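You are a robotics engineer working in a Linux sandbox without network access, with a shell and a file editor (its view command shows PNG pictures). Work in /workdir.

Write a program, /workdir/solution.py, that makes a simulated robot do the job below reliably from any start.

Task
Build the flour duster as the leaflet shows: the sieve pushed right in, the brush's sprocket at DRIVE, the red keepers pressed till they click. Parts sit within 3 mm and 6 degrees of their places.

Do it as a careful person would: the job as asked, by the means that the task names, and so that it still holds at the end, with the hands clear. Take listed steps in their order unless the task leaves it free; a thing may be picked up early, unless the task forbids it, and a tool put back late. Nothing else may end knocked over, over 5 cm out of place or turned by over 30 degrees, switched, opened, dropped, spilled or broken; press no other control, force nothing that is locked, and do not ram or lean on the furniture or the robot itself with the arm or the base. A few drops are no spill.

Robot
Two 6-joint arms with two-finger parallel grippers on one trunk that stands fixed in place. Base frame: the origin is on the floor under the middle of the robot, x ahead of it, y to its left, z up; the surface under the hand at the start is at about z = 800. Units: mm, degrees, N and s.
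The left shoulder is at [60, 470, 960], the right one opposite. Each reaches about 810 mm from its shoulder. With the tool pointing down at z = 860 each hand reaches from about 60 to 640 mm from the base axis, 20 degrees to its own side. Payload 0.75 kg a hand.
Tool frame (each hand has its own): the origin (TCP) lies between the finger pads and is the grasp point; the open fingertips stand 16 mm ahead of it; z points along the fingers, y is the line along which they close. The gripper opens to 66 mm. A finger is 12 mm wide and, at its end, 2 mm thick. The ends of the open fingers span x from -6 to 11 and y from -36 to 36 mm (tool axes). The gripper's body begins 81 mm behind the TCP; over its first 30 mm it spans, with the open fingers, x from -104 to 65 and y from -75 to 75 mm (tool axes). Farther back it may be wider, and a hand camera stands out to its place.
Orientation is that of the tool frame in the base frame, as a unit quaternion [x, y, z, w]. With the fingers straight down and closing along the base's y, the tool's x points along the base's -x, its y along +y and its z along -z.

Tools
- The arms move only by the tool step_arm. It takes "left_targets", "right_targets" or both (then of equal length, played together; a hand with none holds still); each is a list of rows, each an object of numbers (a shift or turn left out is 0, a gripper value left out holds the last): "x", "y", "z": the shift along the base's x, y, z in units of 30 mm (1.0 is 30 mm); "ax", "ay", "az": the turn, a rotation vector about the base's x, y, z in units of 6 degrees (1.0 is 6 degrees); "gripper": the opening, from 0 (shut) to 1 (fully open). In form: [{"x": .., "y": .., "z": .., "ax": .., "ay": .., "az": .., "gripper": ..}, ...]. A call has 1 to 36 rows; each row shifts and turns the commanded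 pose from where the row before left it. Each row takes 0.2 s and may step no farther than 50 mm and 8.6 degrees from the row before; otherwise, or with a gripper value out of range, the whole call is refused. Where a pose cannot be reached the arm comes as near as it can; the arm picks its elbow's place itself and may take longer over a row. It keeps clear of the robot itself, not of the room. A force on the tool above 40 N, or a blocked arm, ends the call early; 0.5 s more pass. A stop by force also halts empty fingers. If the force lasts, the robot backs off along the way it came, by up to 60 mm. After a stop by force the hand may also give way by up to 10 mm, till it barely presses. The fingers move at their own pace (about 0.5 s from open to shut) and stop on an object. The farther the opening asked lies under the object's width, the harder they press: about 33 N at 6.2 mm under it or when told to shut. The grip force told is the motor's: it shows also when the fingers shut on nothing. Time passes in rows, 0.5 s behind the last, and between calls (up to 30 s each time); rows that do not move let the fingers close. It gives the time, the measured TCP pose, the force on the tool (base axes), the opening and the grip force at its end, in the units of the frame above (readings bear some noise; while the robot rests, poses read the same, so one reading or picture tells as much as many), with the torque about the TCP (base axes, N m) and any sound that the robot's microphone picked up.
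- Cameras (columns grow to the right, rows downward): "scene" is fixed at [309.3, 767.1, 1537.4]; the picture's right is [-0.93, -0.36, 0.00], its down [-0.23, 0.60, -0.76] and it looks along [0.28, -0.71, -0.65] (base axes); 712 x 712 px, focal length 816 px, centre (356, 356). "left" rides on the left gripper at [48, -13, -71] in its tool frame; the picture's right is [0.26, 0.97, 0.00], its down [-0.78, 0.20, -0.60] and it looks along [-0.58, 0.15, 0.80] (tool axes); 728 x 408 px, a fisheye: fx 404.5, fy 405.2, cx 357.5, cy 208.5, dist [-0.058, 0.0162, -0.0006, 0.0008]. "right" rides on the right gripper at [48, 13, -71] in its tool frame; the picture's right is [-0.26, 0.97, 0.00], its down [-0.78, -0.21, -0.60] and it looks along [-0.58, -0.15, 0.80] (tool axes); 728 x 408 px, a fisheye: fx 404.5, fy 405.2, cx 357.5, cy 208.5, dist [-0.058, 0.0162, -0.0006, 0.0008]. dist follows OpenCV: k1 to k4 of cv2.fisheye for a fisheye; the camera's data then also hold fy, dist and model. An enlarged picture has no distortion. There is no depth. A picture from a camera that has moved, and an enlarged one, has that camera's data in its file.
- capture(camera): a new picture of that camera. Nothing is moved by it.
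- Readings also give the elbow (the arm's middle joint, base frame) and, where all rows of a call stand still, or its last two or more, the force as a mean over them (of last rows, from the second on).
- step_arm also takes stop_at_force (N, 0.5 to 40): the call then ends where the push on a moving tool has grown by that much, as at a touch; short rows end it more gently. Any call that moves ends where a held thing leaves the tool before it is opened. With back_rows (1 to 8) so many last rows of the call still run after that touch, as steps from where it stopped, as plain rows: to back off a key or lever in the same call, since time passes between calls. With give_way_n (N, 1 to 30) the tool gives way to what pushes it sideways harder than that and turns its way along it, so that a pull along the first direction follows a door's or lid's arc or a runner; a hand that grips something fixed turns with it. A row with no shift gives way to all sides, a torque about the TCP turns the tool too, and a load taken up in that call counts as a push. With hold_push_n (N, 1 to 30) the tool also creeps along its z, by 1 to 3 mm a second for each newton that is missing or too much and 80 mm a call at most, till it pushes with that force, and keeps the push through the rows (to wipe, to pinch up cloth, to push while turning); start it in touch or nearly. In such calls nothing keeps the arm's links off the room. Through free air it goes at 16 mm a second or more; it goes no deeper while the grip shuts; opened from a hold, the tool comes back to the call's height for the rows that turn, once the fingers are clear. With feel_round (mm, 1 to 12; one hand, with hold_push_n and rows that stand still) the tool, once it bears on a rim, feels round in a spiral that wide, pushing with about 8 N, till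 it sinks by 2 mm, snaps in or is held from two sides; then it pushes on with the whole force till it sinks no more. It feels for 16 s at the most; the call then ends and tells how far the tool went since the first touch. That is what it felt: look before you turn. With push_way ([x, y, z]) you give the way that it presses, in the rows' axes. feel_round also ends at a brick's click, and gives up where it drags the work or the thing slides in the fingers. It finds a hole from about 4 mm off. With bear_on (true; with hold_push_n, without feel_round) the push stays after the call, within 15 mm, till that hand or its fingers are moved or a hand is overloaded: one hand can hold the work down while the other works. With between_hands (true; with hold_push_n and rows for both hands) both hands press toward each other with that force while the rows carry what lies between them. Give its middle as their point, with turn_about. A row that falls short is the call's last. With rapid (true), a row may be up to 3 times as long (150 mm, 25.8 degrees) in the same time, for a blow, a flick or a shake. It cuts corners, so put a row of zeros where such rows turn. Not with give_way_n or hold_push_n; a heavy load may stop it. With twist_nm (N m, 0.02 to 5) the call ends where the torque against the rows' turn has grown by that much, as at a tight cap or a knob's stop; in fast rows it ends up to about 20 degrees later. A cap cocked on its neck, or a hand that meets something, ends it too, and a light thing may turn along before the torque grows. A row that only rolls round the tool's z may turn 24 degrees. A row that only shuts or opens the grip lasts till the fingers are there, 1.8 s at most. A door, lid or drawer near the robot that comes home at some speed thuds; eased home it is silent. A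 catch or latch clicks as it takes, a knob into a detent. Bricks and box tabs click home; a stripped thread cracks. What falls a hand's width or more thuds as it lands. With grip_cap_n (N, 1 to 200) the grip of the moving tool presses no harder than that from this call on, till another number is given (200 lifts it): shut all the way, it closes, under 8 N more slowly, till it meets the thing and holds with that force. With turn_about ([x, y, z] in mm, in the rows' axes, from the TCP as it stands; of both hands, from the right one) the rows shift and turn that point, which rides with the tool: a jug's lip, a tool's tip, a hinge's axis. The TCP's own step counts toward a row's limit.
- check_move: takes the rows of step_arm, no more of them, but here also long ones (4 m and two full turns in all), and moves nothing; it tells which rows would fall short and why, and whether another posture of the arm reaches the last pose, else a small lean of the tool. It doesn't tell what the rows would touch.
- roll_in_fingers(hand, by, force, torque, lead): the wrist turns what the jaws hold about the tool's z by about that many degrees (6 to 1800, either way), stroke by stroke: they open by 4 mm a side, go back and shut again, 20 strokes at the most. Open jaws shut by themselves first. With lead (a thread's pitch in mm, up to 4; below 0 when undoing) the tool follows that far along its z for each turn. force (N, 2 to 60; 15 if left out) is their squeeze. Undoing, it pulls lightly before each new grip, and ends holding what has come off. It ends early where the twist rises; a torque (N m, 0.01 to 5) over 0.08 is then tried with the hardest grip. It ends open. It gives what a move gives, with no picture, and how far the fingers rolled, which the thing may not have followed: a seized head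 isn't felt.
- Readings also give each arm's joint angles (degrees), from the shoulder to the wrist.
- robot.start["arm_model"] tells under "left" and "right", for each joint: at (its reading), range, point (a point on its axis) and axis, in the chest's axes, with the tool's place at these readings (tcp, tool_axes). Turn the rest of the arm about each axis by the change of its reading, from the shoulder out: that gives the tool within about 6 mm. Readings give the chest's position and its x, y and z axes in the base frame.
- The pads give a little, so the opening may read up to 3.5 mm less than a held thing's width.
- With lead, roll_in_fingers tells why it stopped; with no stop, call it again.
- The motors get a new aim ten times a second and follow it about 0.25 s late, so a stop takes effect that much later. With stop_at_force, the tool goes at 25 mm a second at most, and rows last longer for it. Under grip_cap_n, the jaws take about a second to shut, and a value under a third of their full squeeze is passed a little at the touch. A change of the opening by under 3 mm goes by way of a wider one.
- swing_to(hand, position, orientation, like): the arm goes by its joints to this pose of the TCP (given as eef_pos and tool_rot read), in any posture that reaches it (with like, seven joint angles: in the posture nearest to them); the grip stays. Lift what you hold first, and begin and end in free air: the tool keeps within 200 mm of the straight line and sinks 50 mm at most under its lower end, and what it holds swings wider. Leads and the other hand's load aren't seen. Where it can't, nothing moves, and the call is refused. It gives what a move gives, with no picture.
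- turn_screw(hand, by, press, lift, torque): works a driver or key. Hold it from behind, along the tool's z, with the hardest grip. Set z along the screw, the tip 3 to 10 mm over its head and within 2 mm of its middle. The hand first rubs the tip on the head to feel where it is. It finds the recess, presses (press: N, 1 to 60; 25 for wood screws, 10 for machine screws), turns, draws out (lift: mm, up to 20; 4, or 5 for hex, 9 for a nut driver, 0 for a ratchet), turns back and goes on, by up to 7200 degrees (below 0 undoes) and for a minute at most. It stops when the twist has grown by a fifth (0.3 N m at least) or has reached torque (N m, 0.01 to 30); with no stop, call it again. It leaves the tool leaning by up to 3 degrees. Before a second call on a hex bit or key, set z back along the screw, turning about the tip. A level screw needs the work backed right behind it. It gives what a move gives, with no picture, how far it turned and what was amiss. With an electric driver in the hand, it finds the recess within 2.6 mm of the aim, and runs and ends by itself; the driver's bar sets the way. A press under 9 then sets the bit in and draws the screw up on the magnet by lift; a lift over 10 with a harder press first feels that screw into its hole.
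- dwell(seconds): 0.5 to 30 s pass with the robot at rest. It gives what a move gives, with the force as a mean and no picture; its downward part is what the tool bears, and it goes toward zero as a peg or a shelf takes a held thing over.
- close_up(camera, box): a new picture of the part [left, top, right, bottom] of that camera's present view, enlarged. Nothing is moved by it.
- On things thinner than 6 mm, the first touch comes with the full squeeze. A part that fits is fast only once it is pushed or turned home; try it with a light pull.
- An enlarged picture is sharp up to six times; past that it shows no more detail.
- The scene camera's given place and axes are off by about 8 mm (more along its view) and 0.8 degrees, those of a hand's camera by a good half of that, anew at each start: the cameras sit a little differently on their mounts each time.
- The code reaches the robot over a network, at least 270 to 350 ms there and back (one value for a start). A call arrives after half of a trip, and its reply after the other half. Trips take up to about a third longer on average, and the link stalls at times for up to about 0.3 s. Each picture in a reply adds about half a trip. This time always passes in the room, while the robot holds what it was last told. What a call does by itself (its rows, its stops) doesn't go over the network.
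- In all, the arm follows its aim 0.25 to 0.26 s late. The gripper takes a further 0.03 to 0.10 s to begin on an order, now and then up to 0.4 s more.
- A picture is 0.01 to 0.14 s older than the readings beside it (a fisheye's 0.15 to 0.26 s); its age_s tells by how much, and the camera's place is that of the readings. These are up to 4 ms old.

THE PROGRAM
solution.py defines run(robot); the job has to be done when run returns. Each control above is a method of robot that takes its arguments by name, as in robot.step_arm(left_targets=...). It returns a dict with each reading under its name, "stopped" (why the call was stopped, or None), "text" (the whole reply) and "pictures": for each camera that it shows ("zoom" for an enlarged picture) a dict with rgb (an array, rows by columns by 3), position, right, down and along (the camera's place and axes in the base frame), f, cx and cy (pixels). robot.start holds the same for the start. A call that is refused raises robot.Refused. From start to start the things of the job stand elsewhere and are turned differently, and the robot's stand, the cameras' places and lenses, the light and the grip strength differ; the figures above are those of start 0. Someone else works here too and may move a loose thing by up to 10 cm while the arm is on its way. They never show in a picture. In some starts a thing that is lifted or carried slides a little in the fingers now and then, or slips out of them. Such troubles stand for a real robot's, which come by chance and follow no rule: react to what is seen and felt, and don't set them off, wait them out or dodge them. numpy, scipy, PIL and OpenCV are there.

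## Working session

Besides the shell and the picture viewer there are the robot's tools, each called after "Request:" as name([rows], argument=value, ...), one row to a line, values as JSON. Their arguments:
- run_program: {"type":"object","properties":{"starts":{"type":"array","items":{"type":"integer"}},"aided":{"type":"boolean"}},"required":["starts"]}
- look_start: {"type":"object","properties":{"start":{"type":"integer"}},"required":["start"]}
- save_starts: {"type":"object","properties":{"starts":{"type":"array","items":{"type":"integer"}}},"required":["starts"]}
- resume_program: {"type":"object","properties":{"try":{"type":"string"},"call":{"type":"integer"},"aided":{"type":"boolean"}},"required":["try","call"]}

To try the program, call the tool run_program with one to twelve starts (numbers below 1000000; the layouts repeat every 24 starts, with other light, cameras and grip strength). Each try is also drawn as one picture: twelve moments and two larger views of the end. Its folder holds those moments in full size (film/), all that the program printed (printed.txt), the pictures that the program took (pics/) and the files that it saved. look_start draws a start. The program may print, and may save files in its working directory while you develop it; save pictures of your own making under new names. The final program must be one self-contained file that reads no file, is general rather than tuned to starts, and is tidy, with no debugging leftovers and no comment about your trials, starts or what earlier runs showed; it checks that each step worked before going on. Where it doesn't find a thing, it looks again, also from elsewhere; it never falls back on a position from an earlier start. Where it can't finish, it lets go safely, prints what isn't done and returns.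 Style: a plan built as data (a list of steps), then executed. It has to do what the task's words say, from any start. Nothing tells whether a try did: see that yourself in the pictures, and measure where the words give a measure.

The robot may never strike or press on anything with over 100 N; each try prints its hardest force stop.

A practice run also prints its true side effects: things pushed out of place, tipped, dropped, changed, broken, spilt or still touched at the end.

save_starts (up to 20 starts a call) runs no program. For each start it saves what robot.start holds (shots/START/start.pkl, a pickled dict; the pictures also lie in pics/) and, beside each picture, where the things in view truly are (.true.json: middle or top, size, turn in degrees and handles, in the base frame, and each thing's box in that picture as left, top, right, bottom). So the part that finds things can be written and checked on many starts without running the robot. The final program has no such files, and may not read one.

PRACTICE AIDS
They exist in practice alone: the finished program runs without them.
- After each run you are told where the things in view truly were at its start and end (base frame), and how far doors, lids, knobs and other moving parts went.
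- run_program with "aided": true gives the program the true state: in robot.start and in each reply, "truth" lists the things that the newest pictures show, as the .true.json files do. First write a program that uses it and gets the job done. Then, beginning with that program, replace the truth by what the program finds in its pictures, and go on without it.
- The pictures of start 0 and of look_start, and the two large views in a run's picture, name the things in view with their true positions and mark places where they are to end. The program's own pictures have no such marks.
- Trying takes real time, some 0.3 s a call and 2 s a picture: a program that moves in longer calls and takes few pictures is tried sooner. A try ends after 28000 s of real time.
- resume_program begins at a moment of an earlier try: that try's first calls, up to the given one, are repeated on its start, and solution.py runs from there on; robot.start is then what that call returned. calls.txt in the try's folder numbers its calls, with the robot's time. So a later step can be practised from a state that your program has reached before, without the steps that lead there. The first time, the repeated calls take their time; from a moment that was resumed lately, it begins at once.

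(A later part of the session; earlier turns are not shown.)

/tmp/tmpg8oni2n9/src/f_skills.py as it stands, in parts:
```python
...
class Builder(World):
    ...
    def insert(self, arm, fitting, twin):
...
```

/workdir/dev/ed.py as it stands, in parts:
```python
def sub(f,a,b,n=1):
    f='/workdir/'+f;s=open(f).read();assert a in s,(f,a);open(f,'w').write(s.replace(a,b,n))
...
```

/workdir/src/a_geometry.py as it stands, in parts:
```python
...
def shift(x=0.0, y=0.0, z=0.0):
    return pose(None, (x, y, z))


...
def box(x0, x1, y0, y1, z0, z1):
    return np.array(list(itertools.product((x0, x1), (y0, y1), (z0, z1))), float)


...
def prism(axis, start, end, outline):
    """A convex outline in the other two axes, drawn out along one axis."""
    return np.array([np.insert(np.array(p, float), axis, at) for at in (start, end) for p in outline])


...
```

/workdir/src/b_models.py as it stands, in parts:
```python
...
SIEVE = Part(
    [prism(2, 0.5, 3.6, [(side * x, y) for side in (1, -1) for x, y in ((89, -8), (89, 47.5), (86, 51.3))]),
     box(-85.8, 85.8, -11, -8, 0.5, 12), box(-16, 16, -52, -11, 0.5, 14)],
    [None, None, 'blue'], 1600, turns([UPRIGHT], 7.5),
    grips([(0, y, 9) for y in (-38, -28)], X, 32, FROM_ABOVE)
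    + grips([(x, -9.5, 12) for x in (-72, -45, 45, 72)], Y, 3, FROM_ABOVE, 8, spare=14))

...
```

```bash
cd /workdir; cat src/e_world.py
```

```text
from d_arm import *
# ---------------------------------------------------------------- what is where, and how the hands get there

SURE = 1.3


class Thing:
    """A part on the table. seat is its pose in the trough once it is fitted."""

    def __init__(self, name, part):
        self.name, self.part, self.pose, self.seat = name, part, None, None

    @property
    def middle(self):
        return apply(self.pose, self.part.solid.middle)

    @property
    def solid(self):
        return self.part.solid, self.pose


def around(place, radius):
    return place + radius * np.vstack([np.eye(3), -np.eye(3), unit(box(-1, 1, -1, 1, -1, 1))])


class World:
    def __init__(self, robot):
        self.scene = SceneCamera(robot)
        self.arms = self.left, self.right = Arm(robot, 'left', 1), Arm(robot, 'right', -1)
        self.trough = Thing('trough', TROUGH)
        self.things = [self.trough] + [Thing(name, part) for name, part in (
            ('lid', LID), ('sieve', SIEVE), ('brush', BRUSH), ('keeper', KEEPER), ('keeper', KEEPER),
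            ('bearing', BEARING), ('bearing', BEARING))]
        self.boards, self.fence, self.fingertips, self.front = [], [], {}, None

    # ---- room to move

    def other(self, arm):
        return self.right if arm is self.left else self.left

    def loose(self, *but):
        """The things that are known and in no hand."""
        return [thing for thing in self.things if thing.pose is not None and thing not in but
                and all(arm.load is not thing for arm in self.arms)]

    def obstacles(self, *but):
        return [thing.solid for thing in self.loose(*but)] + [(BOARD, T) for T in self.boards]

    def put(self, thing, T):
        """Notes where a thing is; what is fitted goes with the trough."""
        thing.pose = T
        if thing is self.trough:
            self.front = -T[:3, 1]
            for fitted in self.things:
                if fitted.seat is not None:
                    fitted.pose = T @ fitted.seat

    def route(self, arm, goal, opening):
        """The lowest way to a pose that keeps clear of everything: up, across by the joints, and down."""
        start, end = arm.joints + arm.offsets, arm.backward(goal)
        rows = int(max(gap(arm.tcp, goal)[0] / 33, gap(arm.tcp, goal)[1] / 7, np.abs(end - start).max() / 8)) + 1
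        sweep = [arm.forward(q) for q in np.linspace(start, end, 2 * rows + 1)]
        corners = corners_of(arm.solids(np.eye(4), opening))
        obstacles = [thing.solid for thing in self.loose()] + [(BOARD_WITH_RESTS, T) for T in self.boards]
        for height in (18, 45, 62, 85, 110, 135, 170)[gap(arm.tcp, goal)[0] > 60:]:
            path = [arm.forward(arm.backward(shift(z=max(TABLE + height - apply(T, corners)[:, 2].min(), 0)) @ T))
                    for T in sweep]
            if all(clearance(arm.solids(T, opening), obstacles, 12) >= 12 for T in path):
                break
        rise = straight([arm.tcp, path[0]], 25) + [path[0]] if gap(arm.tcp, path[0])[0] > 3 else []
        fall = [path[-1]] + straight([path[-1], goal], 20) if gap(path[-1], goal)[0] > 3 else []
        return rise + path[2::2] + fall

    def travel(self, arm, goal, opening=None, beside_other=False):
        if not beside_other:
            self.park(self.other(arm))
        arm.follow(self.route(arm, goal, max(opening or 0, arm.width)), opening)

    def park(self, arm):
        if gap(arm.tcp, arm.home)[0] > 40 and not arm.load:
            self.travel(arm, arm.home, beside_other=True)

    def viewpoints(self, thing, arms, place=None, distance=None, turn_by=50):
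        """Tool poses from which a hand's camera sees the thing, the easiest first, as (arm, pose)."""
        place = thing.middle if place is None else place
        distance = distance or 150 + 1.05 * thing.part.solid.radius
        ranked = []
        for arm in arms:
            lens = arm.fix @ arm.lens.camera
            target = lens[:3, 3] + distance * unit(lens[:3, 2] - 0.22 * lens[:3, 1])
            rotations = [aimed(heading(place - arm.shoulder) + azimuth, tilt, roll) for azimuth, tilt, roll in itertools.product(
                np.arange(-turn_by, turn_by + 1, 25), (-10, 5, 20, 35), (-45, 0, 45))]
            poses = np.array([pose(R, place - R @ target) for R in rotations])
            costs = arm.strain(poses) + np.linalg.norm(poses[:, :3, 3] - arm.tcp[:3, 3], axis=1) / 300
            costs += np.abs(poses[:, 2, :3] @ unit(target - lens[:3, 3]) + 0.77) * 6
            ranked += [(cost, arm, T) for cost, T in zip(costs, poses) if cost < np.inf and T[0, 3] > 200]
        hiders = [other.solid for other in self.loose(thing) if thing.seat is None or other is not self.trough]
        for _, arm, T in sorted(ranked, key=first):
            eye = apply(T, arm.lens.camera[:3, 3])
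            busy = self.other(arm).solids() if self.other(arm).load else []
            hidden = any(solid.hides(apply(inverse(S), [place]), apply(inverse(S), eye), 6)[0]
                         for solid, S in (busy[2:3] if thing is self.trough else hiders))
            nearby = self.obstacles() + self.fence + busy
            if not hidden and corners_of(arm.solids(T))[:, 2].min() > TABLE + 35 and clearance(arm.solids(T), nearby, 25) >= 25:
                yield arm, T

    # ---- seeing

    def picture(self, camera, points, *of):
        """A picture of some things, in which the hands and the other things count as hiding them."""
        picture = camera.zoom(points)
        picture.hiders = [thing.solid for thing in self.loose(*of)
                          if angle_between(thing.middle - camera.eye, points.mean(0) - camera.eye) < 50]
        for arm in self.arms:
            if arm is camera or gap(arm.tcp, arm.home)[0] > 40:
                picture.hiders += [entry for entry in arm.solids()[:3 if arm.load in of else 4] if entry[0] is not PALM]
            if arm is camera and arm.load not in of:
                for solid, T in arm.solids()[:2]:
                    picture.cover(solid.pieces[:1], T)
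        return picture

    def spot(self, thing, camera, place, span):
        """Looks for a thing within span of a place. Gives the rating and the pose."""
        picture = self.picture(camera, around(place, thing.part.solid.radius * 0.9 + span), thing)
        score, T = recognise(thing.part, picture, place, span)
        return score, thing.part.tidy(T)

    def grounded(self, part, T, eye):
        """A pose seen from afar, slid along the view till the part rests on the table or on a board."""
        ray = T[:3, 3] - eye
        on_board = any(np.abs(apply(inverse(board), T[:3, 3])[:2]).max() < 131 for board in self.boards)
        return pose(None, ray * (TABLE + 8 * on_board - apply(T, part.solid.corners)[:, 2].min()) / ray[2]) @ T

    def overviews(self):
        """The scene camera, then the hand cameras from above the table."""
        for arm in self.arms:
            self.park(arm)
        yield self.scene
        for y, x, tilt in ((200, 330, 0), (-200, 330, 0), (-380, 400, 5), (400, 400, 5), (60, 300, -20), (380, 270, -25),
                           (-300, 270, -25), (130, 480, 10), (-130, 480, 10)):
            arm = self.left if y > 0 else self.right
            if not arm.load:
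                self.travel(arm, pose(aimed(0, tilt), (x, y, 1050)))
                yield arm

    def leads(self, thing, picture):
        """Places in a picture where the thing may be, the likeliest first."""
        part = thing.part
        if part is TROUGH:
            places = [np.array([x, y, TABLE + 46.0]) for x in (420, 540, 660) for y in (-120, 0, 120)]
            found = [search(part, picture, place, 70, part.rotations[:30])[0] for place in places
                     if picture.shows(picture.project(place))]
        else:
            taken = [picture.project(other.middle) for other in self.loose() if other.part is part]
            found = [search(part, picture, place, 50 if part.solid.radius > 50 else 10, part.rotations[::2])[0]
                     for place in blobs(part, picture)[:12]
                     if all(norm(picture.project(place) - at) > 18 * picture.scale(place) for at in taken)]
        return [apply(T, part.solid.middle) for _, T in sorted(found, key=first, reverse=True)[:3]]

    def survey(self, things):
        """Finds those of these things whose place is not known."""
        cameras = self.overviews()
        while missing := [thing for thing in things if thing.pose is None]:
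            camera = next(cameras, None)
            if camera is None:
                raise Setback('the %s is nowhere to be seen' % missing[0].name)
            picture = camera.whole()
            for thing in missing:
                for place in self.leads(thing, picture):
                    score, T = self.spot(thing, camera, place, 0.25 * thing.part.solid.radius + 8)
                    T = self.stood(T, camera.eye) if thing is self.trough else self.grounded(thing.part, T, camera.eye)
                    if score > SURE and all(norm(T[:3, 3] - other.pose[:3, 3]) > 20
                                            for other in self.loose() if other.part is thing.part):
                        self.put(thing, T)
                        break

    def examine(self, thing):
        """Takes a close look at a thing with a hand's camera; if it is gone, it is sought anew."""
        for _ in range(3):
            self.survey([thing])
            tried = []
            for arm, T in self.viewpoints(thing, [arm for arm in self.arms if not arm.load]):
                if all(gap(T, earlier)[1] > 35 for earlier in tried):
                    tried.append(T)
                    self.travel(arm, T)
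                    score, found = self.spot(thing, arm, thing.middle, 30)
                    if score > SURE:
                        return self.put(thing, self.stood(found, arm.eye) if thing is self.trough else found)
                    if len(tried) == 2 or score < 0.9:
                        break
            thing.pose = None
        raise Setback('the %s cannot be made out' % thing.name)

    def stood(self, T, eye):
        """The trough's pose level on the table, its front on the side where it is known to be."""
        ray = apply(T, TROUGH.solid.middle) - eye
        middle = eye + ray * (TABLE + TROUGH.solid.middle[2] - eye[2]) / ray[2]
        T = flat(middle[0], middle[1], TABLE, heading(T[:, 0]))
        return T @ HALF_TURN if self.front is not None and T[:3, 1] @ self.front > 0 else T

    # ---- calibration

    def align_camera(self, arm):
        """Measures where a hand's camera sits, from its open fingers seen against the wall."""
        for tilt in (62, 75, 50):
            self.travel(arm, pose(aimed(0, tilt), (380, 200 * arm.sign, 1080)), WIDE, beside_other=True)
            picture = arm.zoom(apply(arm.tcp, FINGER_EDGES.points))
            T, score = free_fit(FINGER_EDGES, picture, arm.tcp, (3, 3, 0.3, 0.3))
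            if score > 0.5:
                arm.fix = inverse(T) @ arm.tcp @ arm.fix
                self.fingertips[arm.name] = apply(inverse(arm.fix), PAD)
                return
        raise Setback('the %s fingers cannot be made out' % arm.name)

    def measure_arms(self):
        """Looks at the trough from many sides to learn how far joints and cameras are off."""
        self.survey([self.trough])
        sightings, votes = [], 0

        def note(camera, span):
            score, T = self.spot(self.trough, camera, self.trough.middle, span)
            if score < 1.15:
                return 0
            same = gap(T, self.trough.pose)[1] < 90
            sightings.append((camera, camera.joints, inverse(camera.carrier @ camera.fix) @ (T if same else T @ HALF_TURN)))
            self.calibrate(sightings)
            return 1 if same else -1

        votes += note(self.scene, 30)
        for arm in self.arms:
            views = [T for _, T in self.viewpoints(self.trough, [arm], turn_by=75) if arm.strain(T) < 5]
            joints, taken, good = arm.backward(np.array(views)) * (2, 1, 1, 1, 1, 0.5), [0], 0
            while good < 4 and len(taken) < 9:
                self.travel(arm, views[taken[-1]])
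                vote = note(arm, 40 if good else 70)
                votes, good = votes + vote, good + abs(vote)
                taken.append(np.linalg.norm(joints[:, None] - joints[taken], axis=2).min(1).argmax())
            if good < 4:
                self.trough.pose = None
                raise Setback('the trough is not where it was')
        if self.calibrate(sightings) > 2.5:
            self.trough.pose = None
            raise Setback('the views of the trough disagree')
        if votes < 0:
            self.put(self.trough, self.trough.pose @ HALF_TURN)

    def calibrate(self, sightings):
        """Chooses the joint offsets, the cameras' fixes and the trough's pose that explain the
        sightings best. Gives the misfit that is left, in standard errors."""
        cameras, start = [*self.arms, self.scene], self.trough.pose
        doubts = np.r_[np.tile([1.5, 0.4, 0.4, 3, 1.5, 2.5], 2), np.tile([5, 5, 5, 0.25, 0.25, 0.25], 2),
                       10, 10, 18, 0.8, 0.8, 0.8, 200, 200, 30]

        def misfits(values):
            values = values * doubts
            self.left.offsets, self.right.offsets = values[:6], values[6:12]
            for camera, fix in zip(cameras, values[12:30].reshape(3, 6)):
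                camera.fix = nudge(np.eye(4), fix)
            self.put(self.trough, start @ flat(*values[30:32], 0, values[32]))
            rows = []
            for camera, joints, seen in sightings:
                carrier = camera.carrier if joints is None else camera.forward(joints + camera.offsets)
                expected = inverse(carrier @ camera.fix) @ self.trough.pose
                ray = apply(seen, TROUGH.solid.middle) - camera.lens.camera[:3, 3]
                miss = apply(expected, TROUGH.solid.middle) - apply(seen, TROUGH.solid.middle)
                depth = miss @ unit(ray)
                rows.append(np.r_[(miss - depth * unit(ray)) / (0.001 * norm(ray)), depth / (0.004 * norm(ray)),
                                  rotvec(inverse(seen) @ expected) / 0.25])
            rows += [(apply(arm.fix, self.fingertips[arm.name]) - PAD) / 0.15 for arm in self.arms]
            return np.concatenate(rows)

        def all_misfits(values):
            return np.r_[misfits(values), values]

        values = least_squares(all_misfits, np.zeros(33), max_nfev=6).x
        values = least_squares(all_misfits, values, loss='soft_l1', f_scale=1.5, max_nfev=10).x
        return float(np.sqrt(np.mean(misfits(values) ** 2)))

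    def find_parts(self):
        """Finds the boards and all parts, and fences the hands in to the area that they take up."""
        for camera in self.overviews():
            seen = boards_in(camera.whole())
            self.boards += [T for T in seen if all(gap(T, known)[0] > 150 for known in self.boards)]
            if len(self.boards) > 1:
                break
        self.survey(self.things)
        far = corners_of(self.obstacles()).max(0)
        self.fence = [(Solid([box(620, 1000, 0, 200, 0, 300)], step=40), shift(0, far[1] + 45, TABLE))]
```

```bash
cd /workdir; cat src/f_skills.py src/g_main.py
```

```text
from e_world import *
# ---------------------------------------------------------------- handling the parts

# seat: the part's pose in the trough. out: the way back out of it, in the trough's axes. The part is measured at
# hover, lined up at ready, has entered at inside and is pushed on to home: these are offsets from the seat.
# spare: how much the fingers open to let go. watched: the other hand's camera does the looking.
Fitting = collections.namedtuple('Fitting', 'part seat out hover ready inside home spare watched')
Move = collections.namedtuple('Move', 'arm grip goal')

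WORK = (385.0, 50.0, -146.0)
NEAR_EDGE = 250.0


class Builder(World):
    def __init__(self, robot, fittings):
        super().__init__(robot)
        self.fittings, self.work, self.reserved = fittings, flat(*WORK[:2], TABLE, WORK[2]), []
        self.trough_moved = False

    # ---- choosing grips and places

    def holder(self, thing):
        return next((arm for arm in self.arms if arm.load is thing), None)

    def assembly(self, fitting):
        """The trough and all that is in it by the time of a fitting, in the trough's frame."""
        earlier = itertools.takewhile(lambda other: other is not fitting, self.fittings)
        return [(TROUGH.solid, np.eye(4))] + [(other.part.solid, other.seat) for other in earlier]

    def enters(self, fitting, twin, grip):
        """Whether the hand has room to put a part in with this grip, and to let go."""
        end = shift(z=max(fitting.home[2], 0)) @ fitting.seat @ twin @ grip.pose
        return clearance(hand_at(end, grip.width + 2.5), self.assembly(fitting), 0.5) >= 0.5

    def has_room(self, thing, T, grip, margin):
        """Whether the open hand has room round a thing that lies at T."""
        hand, itself = hand_at(T @ grip.pose, grip.opening), [] if self.holder(thing) else [(thing.part.solid, T)]
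        return (corners_of(hand)[:, 2].min() > TABLE + 0.5
                and clearance(hand, itself + [(BOARD, S) for S in self.boards] + self.fence, 0.5) >= 0.5
                and clearance(hand, [other.solid for other in self.loose(thing)], margin) >= margin)

    def moves(self, thing, goals, costs, margin):
        """Moves that take a thing to one of these poses, the easiest first."""
        holder, ranked = self.holder(thing), []
        for arm in [holder] if holder else self.arms:
            grips = [Grip(inverse(arm.hold), arm.width + 1.5, min(arm.width + 10, WIDE), 0)] if holder else thing.part.grips
            poses = np.array([grip.pose for grip in grips])
            taking = np.zeros(1) if holder else arm.strain(thing.pose @ poses) + [grip.cost for grip in grips]
            usable = np.flatnonzero(taking < np.inf)
            total = taking[usable] + arm.strain(goals[:, None] @ poses[usable]) + costs[:, None]
            for column, index in enumerate(usable):
                rows = np.argsort(total[:, column])[:400]
                ranked += [(total[row, column], arm, grips[index], row) for row in rows if total[row, column] < np.inf]
        takes = {}
        for _, arm, grip, row in sorted(ranked, key=first):
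            if id(grip) not in takes:
                takes[id(grip)] = bool(holder) or self.has_room(thing, thing.pose, grip, margin)
            if takes[id(grip)]:
                yield Move(arm, grip, row)

    def move_in(self, thing, fitting):
        """A move that fits the thing straight away, if there is one. Its goal is the twin to be used."""
        twins = thing.part.twins
        seats = np.array([self.trough.pose @ fitting.seat @ twin for twin in twins])
        return next((move._replace(goal=twins[move.goal]) for move in self.moves(thing, seats, np.zeros(len(seats)), 2)
                     if self.enters(fitting, twins[move.goal], move.grip)), None)

    def onward(self, part, places, fitting):
        """How much trouble it will be to fit a part from each of these poses."""
        trouble = np.full(len(places), np.inf)
        upright = np.array([grip.pose for grip in part.grips if grip.pose[2, 2] < -0.6 and grip.cost < 5][::3])
        final = [(grip, twin) for grip in part.grips if grip.pose[2, 2] < -0.6 for twin in part.twins]
        for arm in self.arms:
            strains = arm.strain(np.array([self.work @ fitting.seat @ twin @ grip.pose for grip, twin in final]))
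            ranked = sorted(zip(strains + [grip.cost for grip, _ in final], final), key=first)
            good = list(itertools.islice(((cost, grip.pose) for cost, (grip, twin) in ranked
                                          if cost < np.inf and self.enters(fitting, twin, grip)), 5))
            if good:
                far = np.linalg.norm(places[:, :2, 3] - arm.shoulder[:2], axis=1) / 100
                direct = (arm.strain(places[:, None] @ np.array([T for _, T in good])) + [cost for cost, _ in good]).min(1)
                trouble = np.min([trouble, direct, 16 + far + arm.strain(places[:, None] @ upright).min(1), 45 + 3 * far], 0)
        return trouble

    def move_aside(self, thing, fitting):
        """A move that sets the thing down out of the way, where it is easier to fit from."""
        part, others = thing.part, self.obstacles(thing) + self.reserved
        extent = corners_of(self.obstacles(thing))
        probe = Solid([box(-20, 20, -20, 20, 0, 20)], step=10)
        spots = [np.array([x, y, TABLE]) for x in range(300, 640, 35) for y in range(-420, 520, 35)
                 if y < extent[:, 1].max() and clearance([(probe, shift(x, y, TABLE))], others, 25) >= 25]
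        rests = part.rests if thing.pose[2, 2] < 0.6 else part.rests[:1]
        lying = [pose(R, (*-(R @ part.solid.middle)[:2], -(part.solid.corners @ R[2]).min()))
                 for R in turns(rests, 15, 180 if len(part.twins) > len(rests) else 360)]
        places = np.array([shift(*spot) @ T for spot in spots for T in lying])
        places = places[(places[:, 0, :3] @ part.solid.corners.T).min(1) + places[:, 0, 3] > NEAR_EDGE + 15]
        costs = self.onward(part, places, fitting) + np.linalg.norm(places[:, :3, 3] - thing.pose[:3, 3], axis=1) / 150
        costs += 3 * (np.abs(places[:, 2, 1]) > 0.9)
        free = {}
        for margin in (5, 0.5):
            for move in self.moves(thing, places, costs, margin):
                if move.goal not in free:
                    free[move.goal] = clearance([(part.solid, places[move.goal])], others, 28) >= 28
                if free[move.goal] and self.has_room(thing, places[move.goal], move.grip, 8):
                    return move._replace(goal=places[move.goal])
        raise Setback('no hand can take the %s' % thing.name)

    # ---- taking and setting down

    def refine(self, thing, camera, place=None, radius=None):
        """Measures a thing that is known within a few millimetres. Gives the rating and the pose."""
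        place = thing.middle if place is None else place
        picture = self.picture(camera, around(place, radius or thing.part.solid.radius + 10), thing)
        doubt = (2.5, 3, 4, 4) if thing.part.solid.radius < 50 else (3, 3, 1.5, 1.5)
        score, T = track(thing.part, picture, thing.pose, doubt)
        return score, thing.part.tidy(T)

    def take(self, thing, arm, grip):
        self.travel(arm, thing.pose @ grip.pose @ shift(z=-38), grip.opening)
        score, T = self.refine(thing, arm)
        if score < 1.1 or gap(T @ grip.pose, thing.pose @ grip.pose)[0] > 9:
            raise Setback('the %s is not where it was' % thing.name)
        self.put(thing, T)
        target = T @ grip.pose
        arm.go(target @ shift(z=-20))
        arm.reach(target @ shift(z=-20), 1.2 if grip.opening - grip.width < 8 else 2)
        arm.go(target, pace=7)
        arm.reach(target @ shift(z=0.5), 1.3, 2)
        miss = inverse(arm.tcp) @ target
        miss[1, 3] = 0
        arm.jaws(0)
        if not -4.5 < arm.width - grip.width < 2.5:
            self.release(arm, grip.opening)
            raise Setback('the fingers missed the %s' % thing.name)
        arm.load, arm.hold = thing, miss @ inverse(grip.pose)

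    def lift(self, arm):
        arm.go(shift(z=22) @ arm.tcp)

    def release(self, arm, opening, back=35):
        """Opens the fingers and draws them back."""
        if arm.load:
            self.put(arm.load, arm.tcp @ arm.hold)
        arm.load = None
        arm.jaws(opening)
        arm.go(arm.tcp @ shift(z=-back))

    def measure_hold(self, arm, picture=None):
        """Measures how the thing lies in the fingers: it may have slid, or swung round the line between the pads."""
        thing, pads = arm.load, arm.tcp @ shift(*PAD)
        thing.pose = arm.tcp @ arm.hold
        picture = picture or self.picture(arm, around(thing.middle, thing.part.solid.radius + 15), thing)
        T, edges = close_fit(thing.part.solid, picture, thing.pose, (1.5, 0.6, 1.5, 1.5, 4, 1.5), pads)
        for angles in ((-15, 0, 15), (-60, -45, -30, 30, 45, 60)):
            other, match = best_of(fit(thing.part.solid, picture, pads @ turn(Y, angle) @ inverse(pads) @ thing.pose,
                                       (5, 1, 5, 3, 7, 3), pads, 48) for angle in angles)
            if match > edges + 0.05:
                T, edges = other, match
            if edges > 0.38:
                break
        if edges < 0.25:
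            raise Setback('the %s cannot be made out in the fingers' % thing.name)
        self.note_hold(arm, T)

    def note_hold(self, arm, T):
        arm.load.pose = arm.load.part.tidy(T)
        arm.hold = inverse(arm.tcp) @ arm.load.pose

    def set_down(self, arm, place):
        thing = arm.load
        self.travel(arm, shift(z=18) @ place @ inverse(arm.hold))
        self.measure_hold(arm)
        target = place @ inverse(arm.hold)
        if arm.strain(shift(z=2) @ target) == np.inf:
            raise Setback('the %s has shifted in the fingers' % thing.name)
        arm.reach(shift(z=10) @ target, 3)
        arm.go(shift(z=-1) @ target, pace=4)
        arm.go(shift(z=min(target[2, 3] - 1 - arm.tcp[2, 3], 0)) @ arm.tcp, pace=4)
        self.release(arm, arm.width + 12)

    def put_aside(self, thing, fitting):
        move = self.move_aside(thing, fitting)
        if not move.arm.load:
            self.take(thing, move.arm, move.grip)
            self.lift(move.arm)
        self.set_down(move.arm, move.goal)

    # ---- bringing the trough within reach

    def haul_path(self, goals):
        """Trough poses from where it stands to one of these (x, y, heading), clear of the boards and of most parts."""
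        start = np.array([*self.trough.pose[:2, 3], heading(self.trough.pose[:, 0])])
        obstacles = [(apply(T, solid.skin[::len(solid.skin) // 70 + 1])[:, :2], solid is BOARD)
                     for solid, T in self.obstacles(self.trough) if all(T is not thing.pose or thing.seat is None for thing in self.things)]
        chance, best = np.random.default_rng(0), (np.inf,)
        for trial in range(500):
            goal = np.array(goals[trial % len(goals)], float)
            goal[2] = start[2] + wrap(goal[2] - start[2])
            via = start + (goal - start) * np.r_[[chance.uniform(0.3, 1)] * 2, chance.uniform(0, 1)]
            via += chance.normal(size=3) * (15, 30, 25) * chance.uniform(0, 1) * min(norm(goal - start) / 150, 1)
            length = sum(np.hypot(norm(leg[:2]), 2.2 * leg[2]) for leg in (via - start, goal - via))
            legs = [np.linspace(a, b, int(np.hypot(norm((b - a)[:2]), 2.2 * (b - a)[2]) / 12) + 2)[1:] for a, b in ((start, via), (via, goal))]
            path = np.vstack(legs)
            c, s = np.cos(np.radians(path[:, 2:])), np.sin(np.radians(path[:, 2:]))
            reach = 120 * np.abs(c[:, 0]) + 60 * np.abs(s[:, 0])
            cost = length / 100 + norm(goal[:2] - WORK[:2]) / 12
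            cost += np.maximum(NEAR_EDGE - 5 - path[:, 0] + reach, 0).max() + np.maximum(path[:, 0] + reach - 780, 0).mean()
            for points, board in obstacles:
                dx, dy = points[:, 0] - path[:, :1], points[:, 1] - path[:, 1:2]
                apart = np.maximum(np.abs(dx * c + dy * s) - 120, np.abs(dy * c - dx * s) - 60).min(1)
                cost += (np.maximum(16 - apart, 0) ** 2).sum() / 100 if board else 2.0 * (apart.min() < 14)
            best = min(best, (cost, trial, path))
        return [flat(x, y, TABLE, yaw) for x, y, yaw in best[2]]

    def stroke(self, path):
        """The grip that takes the trough farthest along a path, as a move whose goal is that much of the path."""
        poses, ranked = np.array([self.trough.pose] + path), []
        for arm in self.arms:
            strains = arm.strain(poses[:, None] @ np.array([grip.pose for grip in TROUGH.grips]))
            for grip, strain in zip(TROUGH.grips, strains.T):
                steps = int(np.cumprod(strain < np.inf).sum()) - 1
                steps = min(steps, 7 if grip.cost > 2 else 14 if grip.cost else steps)
                if steps > 0:
                    ranked.append((strain[0] + strain[:steps + 1].mean() + 2 * grip.cost - 0.7 * steps, Move(arm, grip, path[:steps])))
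        for _, move in sorted(ranked, key=first):
            if self.has_room(self.trough, self.trough.pose, move.grip, 1):
                return move
        raise Setback('no hand can take the trough')

    def bring_trough(self):
        """Slides the trough to where both hands reach it, after clearing its way and the room before its front."""
        goals = [(WORK[0] + dx, WORK[1] + dy, WORK[2]) for dx in (-10, 0, 15) for dy in (-30, -15, 0, 15, 30)]
        for _ in range(16):
            path = self.haul_path(goals)
            self.work, goals = path[-1], [(*path[-1][:2, 3], WORK[2])]
            arrived = gap(self.trough.pose, self.work)[0] < 12 and gap(self.trough.pose, self.work)[1] < 5
            outline = Solid([box(-120, 120, -60, 60, 0, 88)], step=10)
            self.reserved = [(outline, T) for T in path[::-2]] + [(Solid([box(-90, 90, -165, 0, 0, 88)], step=10), self.work)]
            in_way = [thing for thing in self.loose(self.trough)
                      if thing.seat is None and clearance([thing.solid], self.reserved, 12) < 12]
            held = [arm.load for arm in self.arms if arm.load]
            if held or in_way:
                thing = (held or sorted(in_way, key=lambda thing: thing.pose[0, 3]))[0]
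                if not held:
                    self.examine(thing)
                if held or clearance([thing.solid], self.reserved, 12) < 12:
                    self.put_aside(thing, next(fitting for fitting in self.fittings if fitting.part is thing.part))
            elif arrived:
                self.work = self.trough.pose
                return
            else:
                arm, grip, stretch = self.stroke(path)
                self.take(self.trough, arm, grip)
                try:
                    arm.follow([T @ grip.pose for T in stretch], pressing=True)
                    for _ in range(2):
                        if max(gap(arm.tcp, stretch[-1] @ grip.pose)) > 4:
                            arm.go(stretch[-1] @ grip.pose, pressing=True)
                    arm.relax()
                finally:
                    self.release(arm, grip.opening)
                self.examine(self.trough)
        raise Setback('the trough does not come')

    # ---- fitting

    def view_of_trough(self, camera, thing, fitting):
        """A picture of a thing at the trough, in which the trough is measured and then counts as hiding it."""
        mouth = self.trough.pose @ shift(fitting.seat[0, 3], 0, 70)
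        points = np.vstack([around(mouth[:3, 3], thing.part.solid.radius + 30), corners_of([thing.solid])])
        picture = self.picture(camera, points, thing, self.trough)
        hiders = picture.hiders
        picture.hiders = hiders + [thing.solid]
        T, edges = close_fit(TROUGH.solid, picture, levelled(self.trough.pose), (2.5, 2.5, 1, 0.25, 0.25, 0.7), mouth)
        if edges < 0.25:
            self.trough_moved = True
            raise Setback('the trough is not where it was')
        self.put(self.trough, T)
        picture.hiders = hiders + [self.trough.solid]
        return picture

    def tool_at(self, arm, fitting, twin, offset):
        return self.trough.pose @ shift(*offset) @ fitting.seat @ twin @ inverse(arm.hold)

    def line_up(self, arm, fitting, twin):
        """Holds a part before its place and measures both in one picture."""
        thing, camera = arm.load, self.other(arm) if fitting.watched else arm
        for attempt in range(3):
            hover = self.tool_at(arm, fitting, twin, fitting.hover)
            self.travel(arm, hover, beside_other=attempt > 0)
            thing.pose = arm.tcp @ arm.hold
            if fitting.watched:
                self.measure_hold(arm)
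                if attempt == 0:
                    self.travel(*self.viewpoint(self.trough, camera, (thing.middle + self.trough.middle) / 2), beside_other=True)
                picture = self.view_of_trough(camera, thing, fitting)
                T, edges = close_fit(thing.part.solid, picture, thing.pose, (2, 2, 2, 0.8, 1.5, 0.8), arm.tcp @ shift(*PAD))
                if edges > 0.25:
                    self.note_hold(arm, T)
            else:
                self.measure_hold(arm, self.view_of_trough(camera, thing, fitting))
            if (not self.enters(fitting, twin, Grip(inverse(arm.hold), arm.width + 1.3, 0, 0))
                    or arm.strain(self.tool_at(arm, fitting, twin, fitting.ready)) == np.inf):
                raise Setback('the %s has shifted in the fingers' % thing.name)
            if max(gap(hover, self.tool_at(arm, fitting, twin, fitting.hover))) < 12:
                return camera
        raise Setback('the %s does not lie still in the fingers' % thing.name)

    def viewpoint(self, thing, arm, place):
        for view in self.viewpoints(thing, [arm], place, 290, 75):
            return view
        raise Setback('the %s hand finds no place to look from' % arm.name)

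    def enter(self, arm, fitting, twin):
        """Puts the part's tip into its place; if it bears on the rim, it feels its way in."""
        way = -self.trough.pose[:3, :3] @ fitting.out
        ready, inside = (self.tool_at(arm, fitting, twin, at) for at in (fitting.ready, fitting.inside))
        arm.home_in(ready, way)
        arm.go(shift(*inside[:3, 3] - ready[:3, 3]) @ arm.tcp, pace=5, pressing=True)
        if arm.miss(inside) @ way > 7 and fitting.part is not SIEVE:
            arm.feel_in(way)
        if arm.miss(inside) @ way > 7:
            arm.go(shift(*-12 * way) @ ready, pace=6)
            raise Setback('the %s does not go in' % arm.load.name)

    def press_home(self, arm, fitting, twin):
        """Pushes on, harder each time, till the part is home or clicks, and lets go."""
        thing, way = arm.load, -self.trough.pose[:3, :3] @ fitting.out
        home, seated = (self.tool_at(arm, fitting, twin, at) for at in (fitting.home, (0, 0, 0)))
        home, arm.clicked = shift(*way * (arm.miss(home) @ way)) @ arm.tcp, False
        for _ in range(5 if fitting.part is KEEPER else 3):
            arm.go(home, pace=5, pressing=True)
            if arm.clicked or fitting.part is not KEEPER and min(arm.miss(seated) @ way, arm.miss(home) @ way - 2) < 0:
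                break
        arm.relax()
        self.release(arm, arm.width + fitting.spare, 50)
        thing.seat = fitting.seat @ twin
        self.put(self.trough, self.trough.pose)

    def inspect(self, thing, fitting, camera):
        """Gives how far a fitted part stands short of its seat, and how far it is off otherwise."""
        picture, solid = self.view_of_trough(camera, thing, fitting), thing.part.solid
        seated = thing.pose
        about = pose(self.trough.pose[:3, :3], thing.middle)
        doubt = np.r_[0.8 + 3 * np.abs(fitting.out), 1.5, 1.5, 1.5]
        T, edges = best_of(close_fit(solid, picture, shift(*about[:3, :3] @ fitting.out * short) @ seated, doubt, about)
                           for short in (0, 7, 14))
        thing.pose = thing.part.tidy(T)
        miss = apply(inverse(about), thing.middle)
        askew = angle_between(T[:3, 0], seated[:3, 0]) * solid.radius / 100
        return miss @ fitting.out, max(norm(np.cross(miss, fitting.out)), askew) if edges > 0.3 else np.inf

    def fit(self, fitting):
        """Takes a part, if need be by way of the table, and puts it in."""
        if self.trough_moved:
            self.examine(self.trough)
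            self.trough_moved = False
        spare = [thing for thing in self.things if thing.part is fitting.part and thing.seat is None]
        self.survey(spare)
        thing = max(spare, key=lambda thing: thing.pose[1, 3] + 1000 * bool(self.holder(thing)))
        for _ in range(4):
            if not self.holder(thing):
                self.examine(thing)
            move = self.move_in(thing, fitting)
            if move:
                arm, grip, twin = move
                if not arm.load:
                    self.take(thing, arm, grip)
                    self.lift(arm)
                camera = self.line_up(arm, fitting, twin)
                self.enter(arm, fitting, twin)
                self.press_home(arm, fitting, twin)
                return self.inspect(thing, fitting, camera)
            self.put_aside(thing, fitting)
        raise Setback('the %s cannot be brought into a good grip' % thing.name)

    def recover(self):
        """After a setback: notes what has left the fingers and takes empty hands out of touch."""
        for arm in self.arms:
            arm.send([{'x': 0.0}])
            if arm.load and arm.width < 1.5:
                thing, arm.load = arm.load, None
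                thing.pose = self.grounded(thing.part, arm.tcp @ arm.hold, arm.tcp[:3, 3] + 1e4 * Z)
            elif arm.load:
                arm.load.pose = arm.tcp @ arm.hold

    def stand_clear(self):
        for arm in self.arms:
            self.park(arm)
from f_skills import *
# ---------------------------------------------------------------- the plan

SIEVE_IN = Fitting(SIEVE, shift(0, -23.3, 29.5), -Y, (0, -92, 9), (0, -78, 0.5), (0, -38, -1), (0, 3, -0.5), 10, True)
BEARINGS_IN = [Fitting(BEARING, shift(x, 0, 42.3), Z, (-x / 4, 0, 100), Z * 50, Z * 32, Z * -4, 6, False) for x in (-94, 94)]
BRUSH_IN = Fitting(BRUSH, shift(0, 0, 56.3), Z, Z * 62, Z * 50, Z * 36, Z * 32, 4, True)
KEEPERS_IN = [Fitting(KEEPER, shift(x, 0, 60.5), Z, (-x / 4, 0, 82), Z * 32, Z * 14, Z * -5, 6, False) for x in (-94, 94)]
LID_ON = Fitting(LID, shift(0, 0, 80), Z, Z * 30, Z * 13, Z * -1, Z * -4, 12, True)
FITTINGS = [SIEVE_IN, *BEARINGS_IN, BRUSH_IN, *KEEPERS_IN, LID_ON]

PLAN = [
    ('align the left camera', lambda job: job.align_camera(job.left)),
    ('align the right camera', lambda job: job.align_camera(job.right)),
    ('measure the arms', lambda job: job.measure_arms()),
    ('find the parts', lambda job: job.find_parts()),
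    ('bring the trough within reach', lambda job: job.bring_trough()),
    ('push the sieve in', lambda job: job.fit(SIEVE_IN)),
    ('seat the bearing opposite DRIVE', lambda job: job.fit(BEARINGS_IN[0])),
    ('seat the bearing at DRIVE', lambda job: job.fit(BEARINGS_IN[1])),
    ('lay the brush in', lambda job: job.fit(BRUSH_IN)),
    ('click in the keeper opposite DRIVE', lambda job: job.fit(KEEPERS_IN[0])),
    ('click in the keeper at DRIVE', lambda job: job.fit(KEEPERS_IN[1])),
    ('put the lid on', lambda job: job.fit(LID_ON)),
    ('take the hands away', lambda job: job.stand_clear()),
]


def carry_out(job, name, step, tries=6):
    for _ in range(tries):
        try:
            step(job)
            return True
        except Setback as setback:
            print('%s: %s' % (name, setback))
            job.recover()
    return False


def run(robot):
    job = Builder(robot, FITTINGS)
    for done, (name, step) in enumerate(PLAN):
        if not carry_out(job, name, step):
            print('Not done: ' + ', '.join(name for name, _ in PLAN[done:]))
            return
    print('The flour duster is built.')
```

```bash
cd /workdir; cat dev/hooks.py dev/x1.py dev/stub.sh dev/ed.py dev/off.py dev/fp.py dev/mv.py
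```

```text
"""dev harness: logging, checkpoints, resume. solution.py = `from hooks import run` + settings"""
import os
os.environ['OMP_NUM_THREADS']=os.environ['OPENBLAS_NUM_THREADS']='1'
import sys,pickle,time,traceback,shutil,io,glob,builtins
if not os.path.exists('src'): shutil.copytree('/workdir/src','src',ignore=shutil.ignore_patterns('__pycache__'))
sys.path.insert(0,os.path.abspath('src'))
import g_main,f_skills,e_world,d_arm,c_vision,b_models
from g_main import *
cv2.setNumThreads(1)
np.set_printoptions(precision=1,suppress=True,linewidth=200)
LOG=open('trace.txt','w',buffering=1);S=type('S',(),{})();S.n=0;S.t=0;S.truth=[];S.pic=0;S.last=None
def say(*a): print('[%d %.0fs]'%(S.n,S.t),*a,file=LOG)
NAMES={id(v):k for k,v in vars(b_models).items() if isinstance(v,(Part,Solid))}
NAMES.update({id(v.solid):k+'.solid' for k,v in vars(b_models).items() if isinstance(v,Part)})
class Robot:
    def __init__(s,r): s.r=r;s.start=r.start;s.Refused=r.Refused;s.f=open('moves.pkl','wb')
    def __getattr__(s,name):
        def call(**k):
            r=getattr(s.r,name)(**k);S.n+=1;S.t=r.get('time_s',S.t)
            if 'pictures' in r and r.get('truth') is not None and r['pictures']: S.truth=r['truth']
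            if r.get('stopped'): say('STOPPED',r['stopped'])
            snd=[l for l in r['text'].split('\n') if 'sound' in l.lower() or 'click' in l or 'thud' in l]
            if snd: say('SOUND',snd)
            pickle.dump((S.n,name,k,{a:b for a,b in r.items() if a!='pictures'}),s.f);s.f.flush()
            return r
        return call
def vec(T): return np.r_[T[:3,3],rotvec(T)]
def where(T): return '(%.1f %.1f %.1f y%.1f t%.1f)'%(*(T[:3,3]-(0,0,800)),heading(T[:,0]),angle_between(T[:3,2],Z))
TN={'trough':'trough','sieve':'drawer','bearing':'shaft bearing','keeper':'keeper','brush':'roller','lid':'duster lid'}
OFF={'trough':(0,0,44),'brush':(5,0,0),'sieve':(0,0,7),'lid':(0,0,16)}
def err(name,part,T):
    c=apply(T,OFF.get(name,part.solid.middle));ts=[t for t in S.truth if t['name'].endswith(TN[name])]
    if not ts: return ''
    t=min(ts,key=lambda t:norm(t['centre']-c));per=360/len(part.twins)
    return 'err %s y%.0f tilt %s'%(c-t['centre'],(heading(T[:,0])-t['yaw']+per/2)%per-per/2,t.get('tilt'))
def shot(picture,items,tag):
    S.pic+=1;os.makedirs('fits',exist_ok=True);im=picture.rgb[:,:,::-1].copy()
    for solid,T in items:
        for a in outline(solid,picture,T,500)[1]: cv2.circle(im,tuple(np.round((a-.5)*8).astype(int)),7,(255,255,0),-1,cv2.LINE_AA,3)
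    name='fits/%03d_%s'%(S.n,tag);cv2.imwrite(name+'.jpg',im,[1,88])
    pickle.dump(dict(rgb=cv2.imencode('.png',picture.rgb)[1],camera=picture.camera,focal=picture.focal,centre=picture.centre,fisheye=picture.fisheye,covered=cv2.imencode('.png',picture.covered)[1],
        hiders=[(NAMES.get(id(s)) or 'FINGERS[%d]'%FINGERS.index(s),T) for s,T in picture.hiders],items=[(NAMES[id(s)],T) for s,T in items]),open(name+'.pkl','wb'))
def wrap_(cls,name,after=None,before=None):
    if not hasattr(cls,name): return
    f=getattr(cls,name)
    def g(*a,**k):
        if before: before(*a,**k)
        t=time.process_time();r=f(*a,**k)
        if after: S.dt=time.process_time()-t;after(r,*a,**k)
        return r
    setattr(cls,name,g)
def keep(r,*a,**k): S.last=r
wrap_(World,'picture',keep)
def seen(tag):
    def f(r,job,thing,cam,*a,**k):
        say(tag,thing.name,cam.name,'%.2f'%r[0],where(r[1]),err(thing.name,thing.part,r[1]),'%.1fs'%S.dt);shot(S.last,[(thing.part.solid,r[1])],tag+'_'+thing.name)
    return f
wrap_(World,'spot',seen('spot'));wrap_(Builder,'refine',seen('refine'))
wrap_(World,'calibrate',lambda r,job,s:say('calib %.2f'%r,job.left.offsets,job.right.offsets,where(job.trough.pose),'%.1fs'%S.dt))
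wrap_(World,'align_camera',lambda r,job,arm:say('fix',arm.name,vec(arm.fix)))
def hb(job,arm,*a,**k): S.hold=arm.hold
def ha(r,job,arm,T):
    say('hold',arm.load.name,'%.2f'%S.best,'w%.1f'%arm.width,'moved',np.r_[apply(arm.hold@inverse(S.hold),PAD)-PAD,rotvec(arm.hold@inverse(S.hold))],err(arm.load.name,arm.load.part,arm.load.pose));shot(S.last,[arm.load.solid],'hold_'+arm.load.name)
wrap_(Builder,'note_hold',ha,hb)
def cf(r,*a,**k): S.best=r[1]
wrap_(f_skills,'close_fit',cf)
def lb(job,*a,**k): S.tr=job.trough.pose
def la(r,job,cam,thing,*a,**k):
    at=pose(job.trough.pose[:3,:3],thing.middle)
    say('trough by',cam.name,'%.2f'%S.best,'moved',vec(inverse(at)@job.trough.pose@inverse(S.tr)@at),where(job.trough.pose),err('trough',TROUGH,job.trough.pose))
    h=r.hiders;r.hiders=h[:-1]+[thing.solid];shot(r,[job.trough.solid],'lineup');r.hiders=h
wrap_(Builder,'view_of_trough',la,lb)
def ia(r,job,thing,f,cam):
    say('INSPECT',thing.name,np.array(r),vec(inverse(job.trough.pose@thing.seat)@thing.pose),err(thing.name,thing.part,thing.pose));shot(S.last,[thing.solid],'inspect')
wrap_(Builder,'inspect',ia)
def sb(arm,*a,**k): S.n0=S.n
wrap_(Arm,'reach',lambda r,arm,T,*a,**k:S.n>S.n0 and say('  reach',S.n-S.n0,arm.miss(T)@T[:3,:3],a),sb)
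wrap_(Arm,'home_in',lambda r,arm,T,*a,**k:say('  home_in',S.n-S.n0,arm.miss(T),rotvec(T@inverse(arm.tcp))),sb)
wrap_(Arm,'feel_in',lambda r,arm,*a,**k:say('  FEEL',[l for l in arm.reply['text'].split('\n') if not l.startswith(('left','right','chest','time'))]))
def fa(r,arm,path,*a,**k):
    if k.get('pressing'): say('  push lag',path[-1][:3,3]-arm.tcp[:3,3],'F',arm.reply[arm.name+'_contact_force'],'w',arm.width)
wrap_(Arm,'follow',fa)
def tk(job,thing,arm,g): say('take',thing.name,arm.name,'w%.0f'%g.width,'pad',apply(g.pose,PAD),'tilt %.0f'%angle_between((thing.pose@g.pose)[:3,2],-Z),'q',arm.backward(thing.pose@g.pose).round())
wrap_(Builder,'take',lambda r,job,thing,arm,g:say('  took w',arm.width),tk)
wrap_(Builder,'set_down',None,lambda job,arm,T:say('set_down',arm.load.name,where(T),'q',arm.backward(T@inverse(arm.hold)).round()))
wrap_(Builder,'move_aside',lambda r,*a:say('move_aside %.1fs'%S.dt))
wrap_(Builder,'stroke',lambda r,job,path:say('stroke',len(r.goal),'of',len(path),'to',where(r.goal[-1]),'goal',where(path[-1])))
wrap_(Builder,'line_up',None,lambda job,arm,f,tw:say('insert',arm.load.name,'q',arm.backward(job.trough.pose@f.seat@tw@inverse(arm.hold)).round()))
class Pk(pickle.Pickler):
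    def persistent_id(s,o):
        if isinstance(o,Robot): return 'robot'
        if o is FITTINGS: return 'FITTINGS'
        if isinstance(o,Fitting): return 'FITTINGS[%d]'%[id(f) for f in FITTINGS].index(id(o))
        if isinstance(o,Picture): return ('lens',o.camera,dict(rgb=np.zeros((*o.size[::-1],3),np.uint8)[:0].tolist(),size=o.size,f=o.focal[0],fy=o.focal[1],cx=o.centre[0],cy=o.centre[1],dist=o.fisheye,model='fisheye' if o.fisheye is not None else None))
        return NAMES.get(id(o)) if isinstance(o,(Part,Solid)) else None
class Un(pickle.Unpickler):
    def persistent_load(s,k):
        if k=='robot': return S.robot
        if k[0]=='lens': return Picture({**k[2],'rgb':np.zeros((*k[2]['size'][::-1],3),np.uint8)},k[1])
        return eval(k)
def checkpoint(job,i): Pk(open('ck_%d.pkl'%i,'wb')).dump((job,S.n));say('== step',i,PLAN[i][0] if i<len(PLAN) else 'end')
def printed(*a):
    say('PRINT',*a)
    if not S.quiet: builtins.print(*a)
g_main.print=f_skills.print=e_world.print=printed
def main(robot,resume=None,upto=99,extra=None,quiet=False,begin=None,tries=4):
    S.robot=robot=Robot(robot);i0=0;S.quiet=quiet
    try:
        if resume:
            d,i0=resume;job,S.n=Un(open('/workdir/runs/%s/ck_%d.pkl'%(d,i0),'rb')).load()
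        else: job=Builder(robot,FITTINGS)
        if begin: begin(job)
        for i,(name,step) in list(enumerate(PLAN))[i0:upto]:
            checkpoint(job,i)
            if not carry_out(job,name,step,tries):
                printed('Not done:',name)
                if hasattr(job,'give_up'): job.give_up()
                break
        else: checkpoint(job,i+1) if upto>i0 else 0
        if extra: extra(job)
    except Exception:
        say(traceback.format_exc());print(traceback.format_exc()[-500:])
    say('cpu %.0f'%time.process_time())
from hooks import *
def own(r,job,arm,f,tw):
    if f.watched:
        p=job.picture(arm,around(arm.tcp[:3,3],200),arm.load,job.trough);shot(p,[(arm.load.part.solid,arm.tcp@arm.hold),job.trough.solid],'own')

def begin(job):
    for a in job.arms: a.push=np.zeros(6);a.clicked=False
    job.trough_moved=True
#!/bin/bash
# usage: stub.sh 'args to hooks.main'
cat > /workdir/solution.py <<EOT
import sys
sys.path.insert(0,'/workdir/dev')
import hooks
def run(robot): hooks.main(robot,$1)
EOT
def sub(f,a,b,n=1):
    f='/workdir/'+f;s=open(f).read();assert a in s,(f,a);open(f,'w').write(s.replace(a,b,n))
def between(f,a,b,new):
    f='/workdir/'+f;s=open(f).read();i=s.index(a);j=s.index(b,i) if b else len(s);open(f,'w').write(s[:i]+new+s[j:])
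"""offline: load a checkpoint with the current src"""
import os,sys,tempfile
d=tempfile.mkdtemp();os.chdir(d);sys.path.insert(0,'/workdir/dev')
from hooks import *
import hooks
def ck(run,i):
    S.robot=None;job,_=Un(open('/workdir/runs/%s/ck_%d.pkl'%(run,i),'rb')).load();return job
"""load a saved fit picture"""
import sys,pickle; sys.path.insert(0,'/workdir/src')
from f_skills import *
np.set_printoptions(precision=2,suppress=True,linewidth=200)
def load(f):
    d=pickle.load(open(f,'rb'))
    p=Picture(dict(rgb=cv2.imdecode(d['rgb'],1),f=d['focal'][0],fy=d['focal'][1],cx=d['centre'][0],cy=d['centre'][1],dist=d['fisheye'],model='fisheye' if d['fisheye'] is not None else None),d['camera'])
    p.covered=cv2.imdecode(d['covered'],0);p.hiders=[(eval(n),T) for n,T in d['hiders']]
    return p,[(eval(n),T) for n,T in d['items']]
def draw(p,items,z=1):
    im=cv2.resize(p.rgb[:,:,::-1],None,fx=z,fy=z,interpolation=cv2.INTER_CUBIC).copy()
    for k,(solid,T) in enumerate(items):
        for a in outline(solid,p,T,700)[1]: cv2.circle(im,tuple(np.round((a*z-.5)*8).astype(int)),7,[(255,255,0),(0,0,255),(0,255,0)][k%3],-1,cv2.LINE_AA,3)
    return im
def vec(T): return np.r_[T[:3,3],rotvec(T)]
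import pickle,sys,numpy as np
def moves(d):
    f=open('/workdir/runs/%s/moves.pkl'%d,'rb');o=[]
    while True:
        try:o.append(pickle.load(f))
        except EOFError: return o
if __name__=='__main__':
    a,b=int(sys.argv[2]),int(sys.argv[3])
    for n,name,k,r in moves(sys.argv[1]):
        if a<=n<=b and name=='step_arm':
            h='left' if 'left_targets' in k else 'right';rows=k[h+'_targets']
            d=np.sum([[x.get(c,0) for c in('x','y','z','ax','ay','az')] for x in rows],0)*[30,30,30,6,6,6]
            print(n,h[0],len(rows),d.round(1),r[h+'_eef_pos'],'F',r[h+'_contact_force'],'M',r[h+'_torque'],'w',r[h+'_width'],r['stopped'] or '',*[(q,v) for q,v in r.items() if 'sound' in q])
```

```bash
cd /workdir/dev; cat > /tmp/e1.py <<'EOF'
import sys; sys.path.insert(0,'/workdir/dev')
from ed import *
sub('src/b_models.py',"""    [prism(2, 0.5, 3.6, [(side * x, y) for side in (1, -1) for x, y in ((89, -8), (89, 47.5), (86, 51.3))]),
     box(-85.8, 85.8, -11, -8, 0.5, 12), box(-16, 16, -52, -11, 0.5, 14)],""","""    [prism(2, 0.5, 3.2, [(side * x, y) for side in (1, -1) for x, y in ((89, -7.3), (89, 47.5), (86, 51.3))]),
     box(-85.8, 85.8, -10.3, -7.3, 0.5, 11.9), box(-15.8, 15.8, -51.2, -10.3, 1.1, 12.6)],""")
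sub('src/b_models.py',"(x, -9.5, 12)","(x, -8.8, 12)")
sub('src/g_main.py',"shift(0, -23.3, 29.5)","shift(0, -23.7, 29.5)")
EOF
python /tmp/e1.py; cat /workdir/solution.py; ls /workdir/runs
```

```text
import sys
sys.path.insert(0,'/workdir/dev')
import hooks
def run(robot): hooks.main(robot,resume=('014_start13',5),begin=__import__('x1').begin)
003_start1
004_start0
004_start2
004_start4
004_start5
005_start10
006_start10
007_start10
008_start21
009_start21
010_start21
011_start11
011_start15
011_start22
011_start5
012_start0
012_start12
012_start13
012_start16
012_start17
012_start18
012_start19
012_start2
012_start20
012_start3
012_start4
012_start9
013_start10
013_start2
013_start5
014_start10
014_start13
014_start2
015_start13
016_start13
017_start13
018_start13
019_start13
020_start13
021_start13
```

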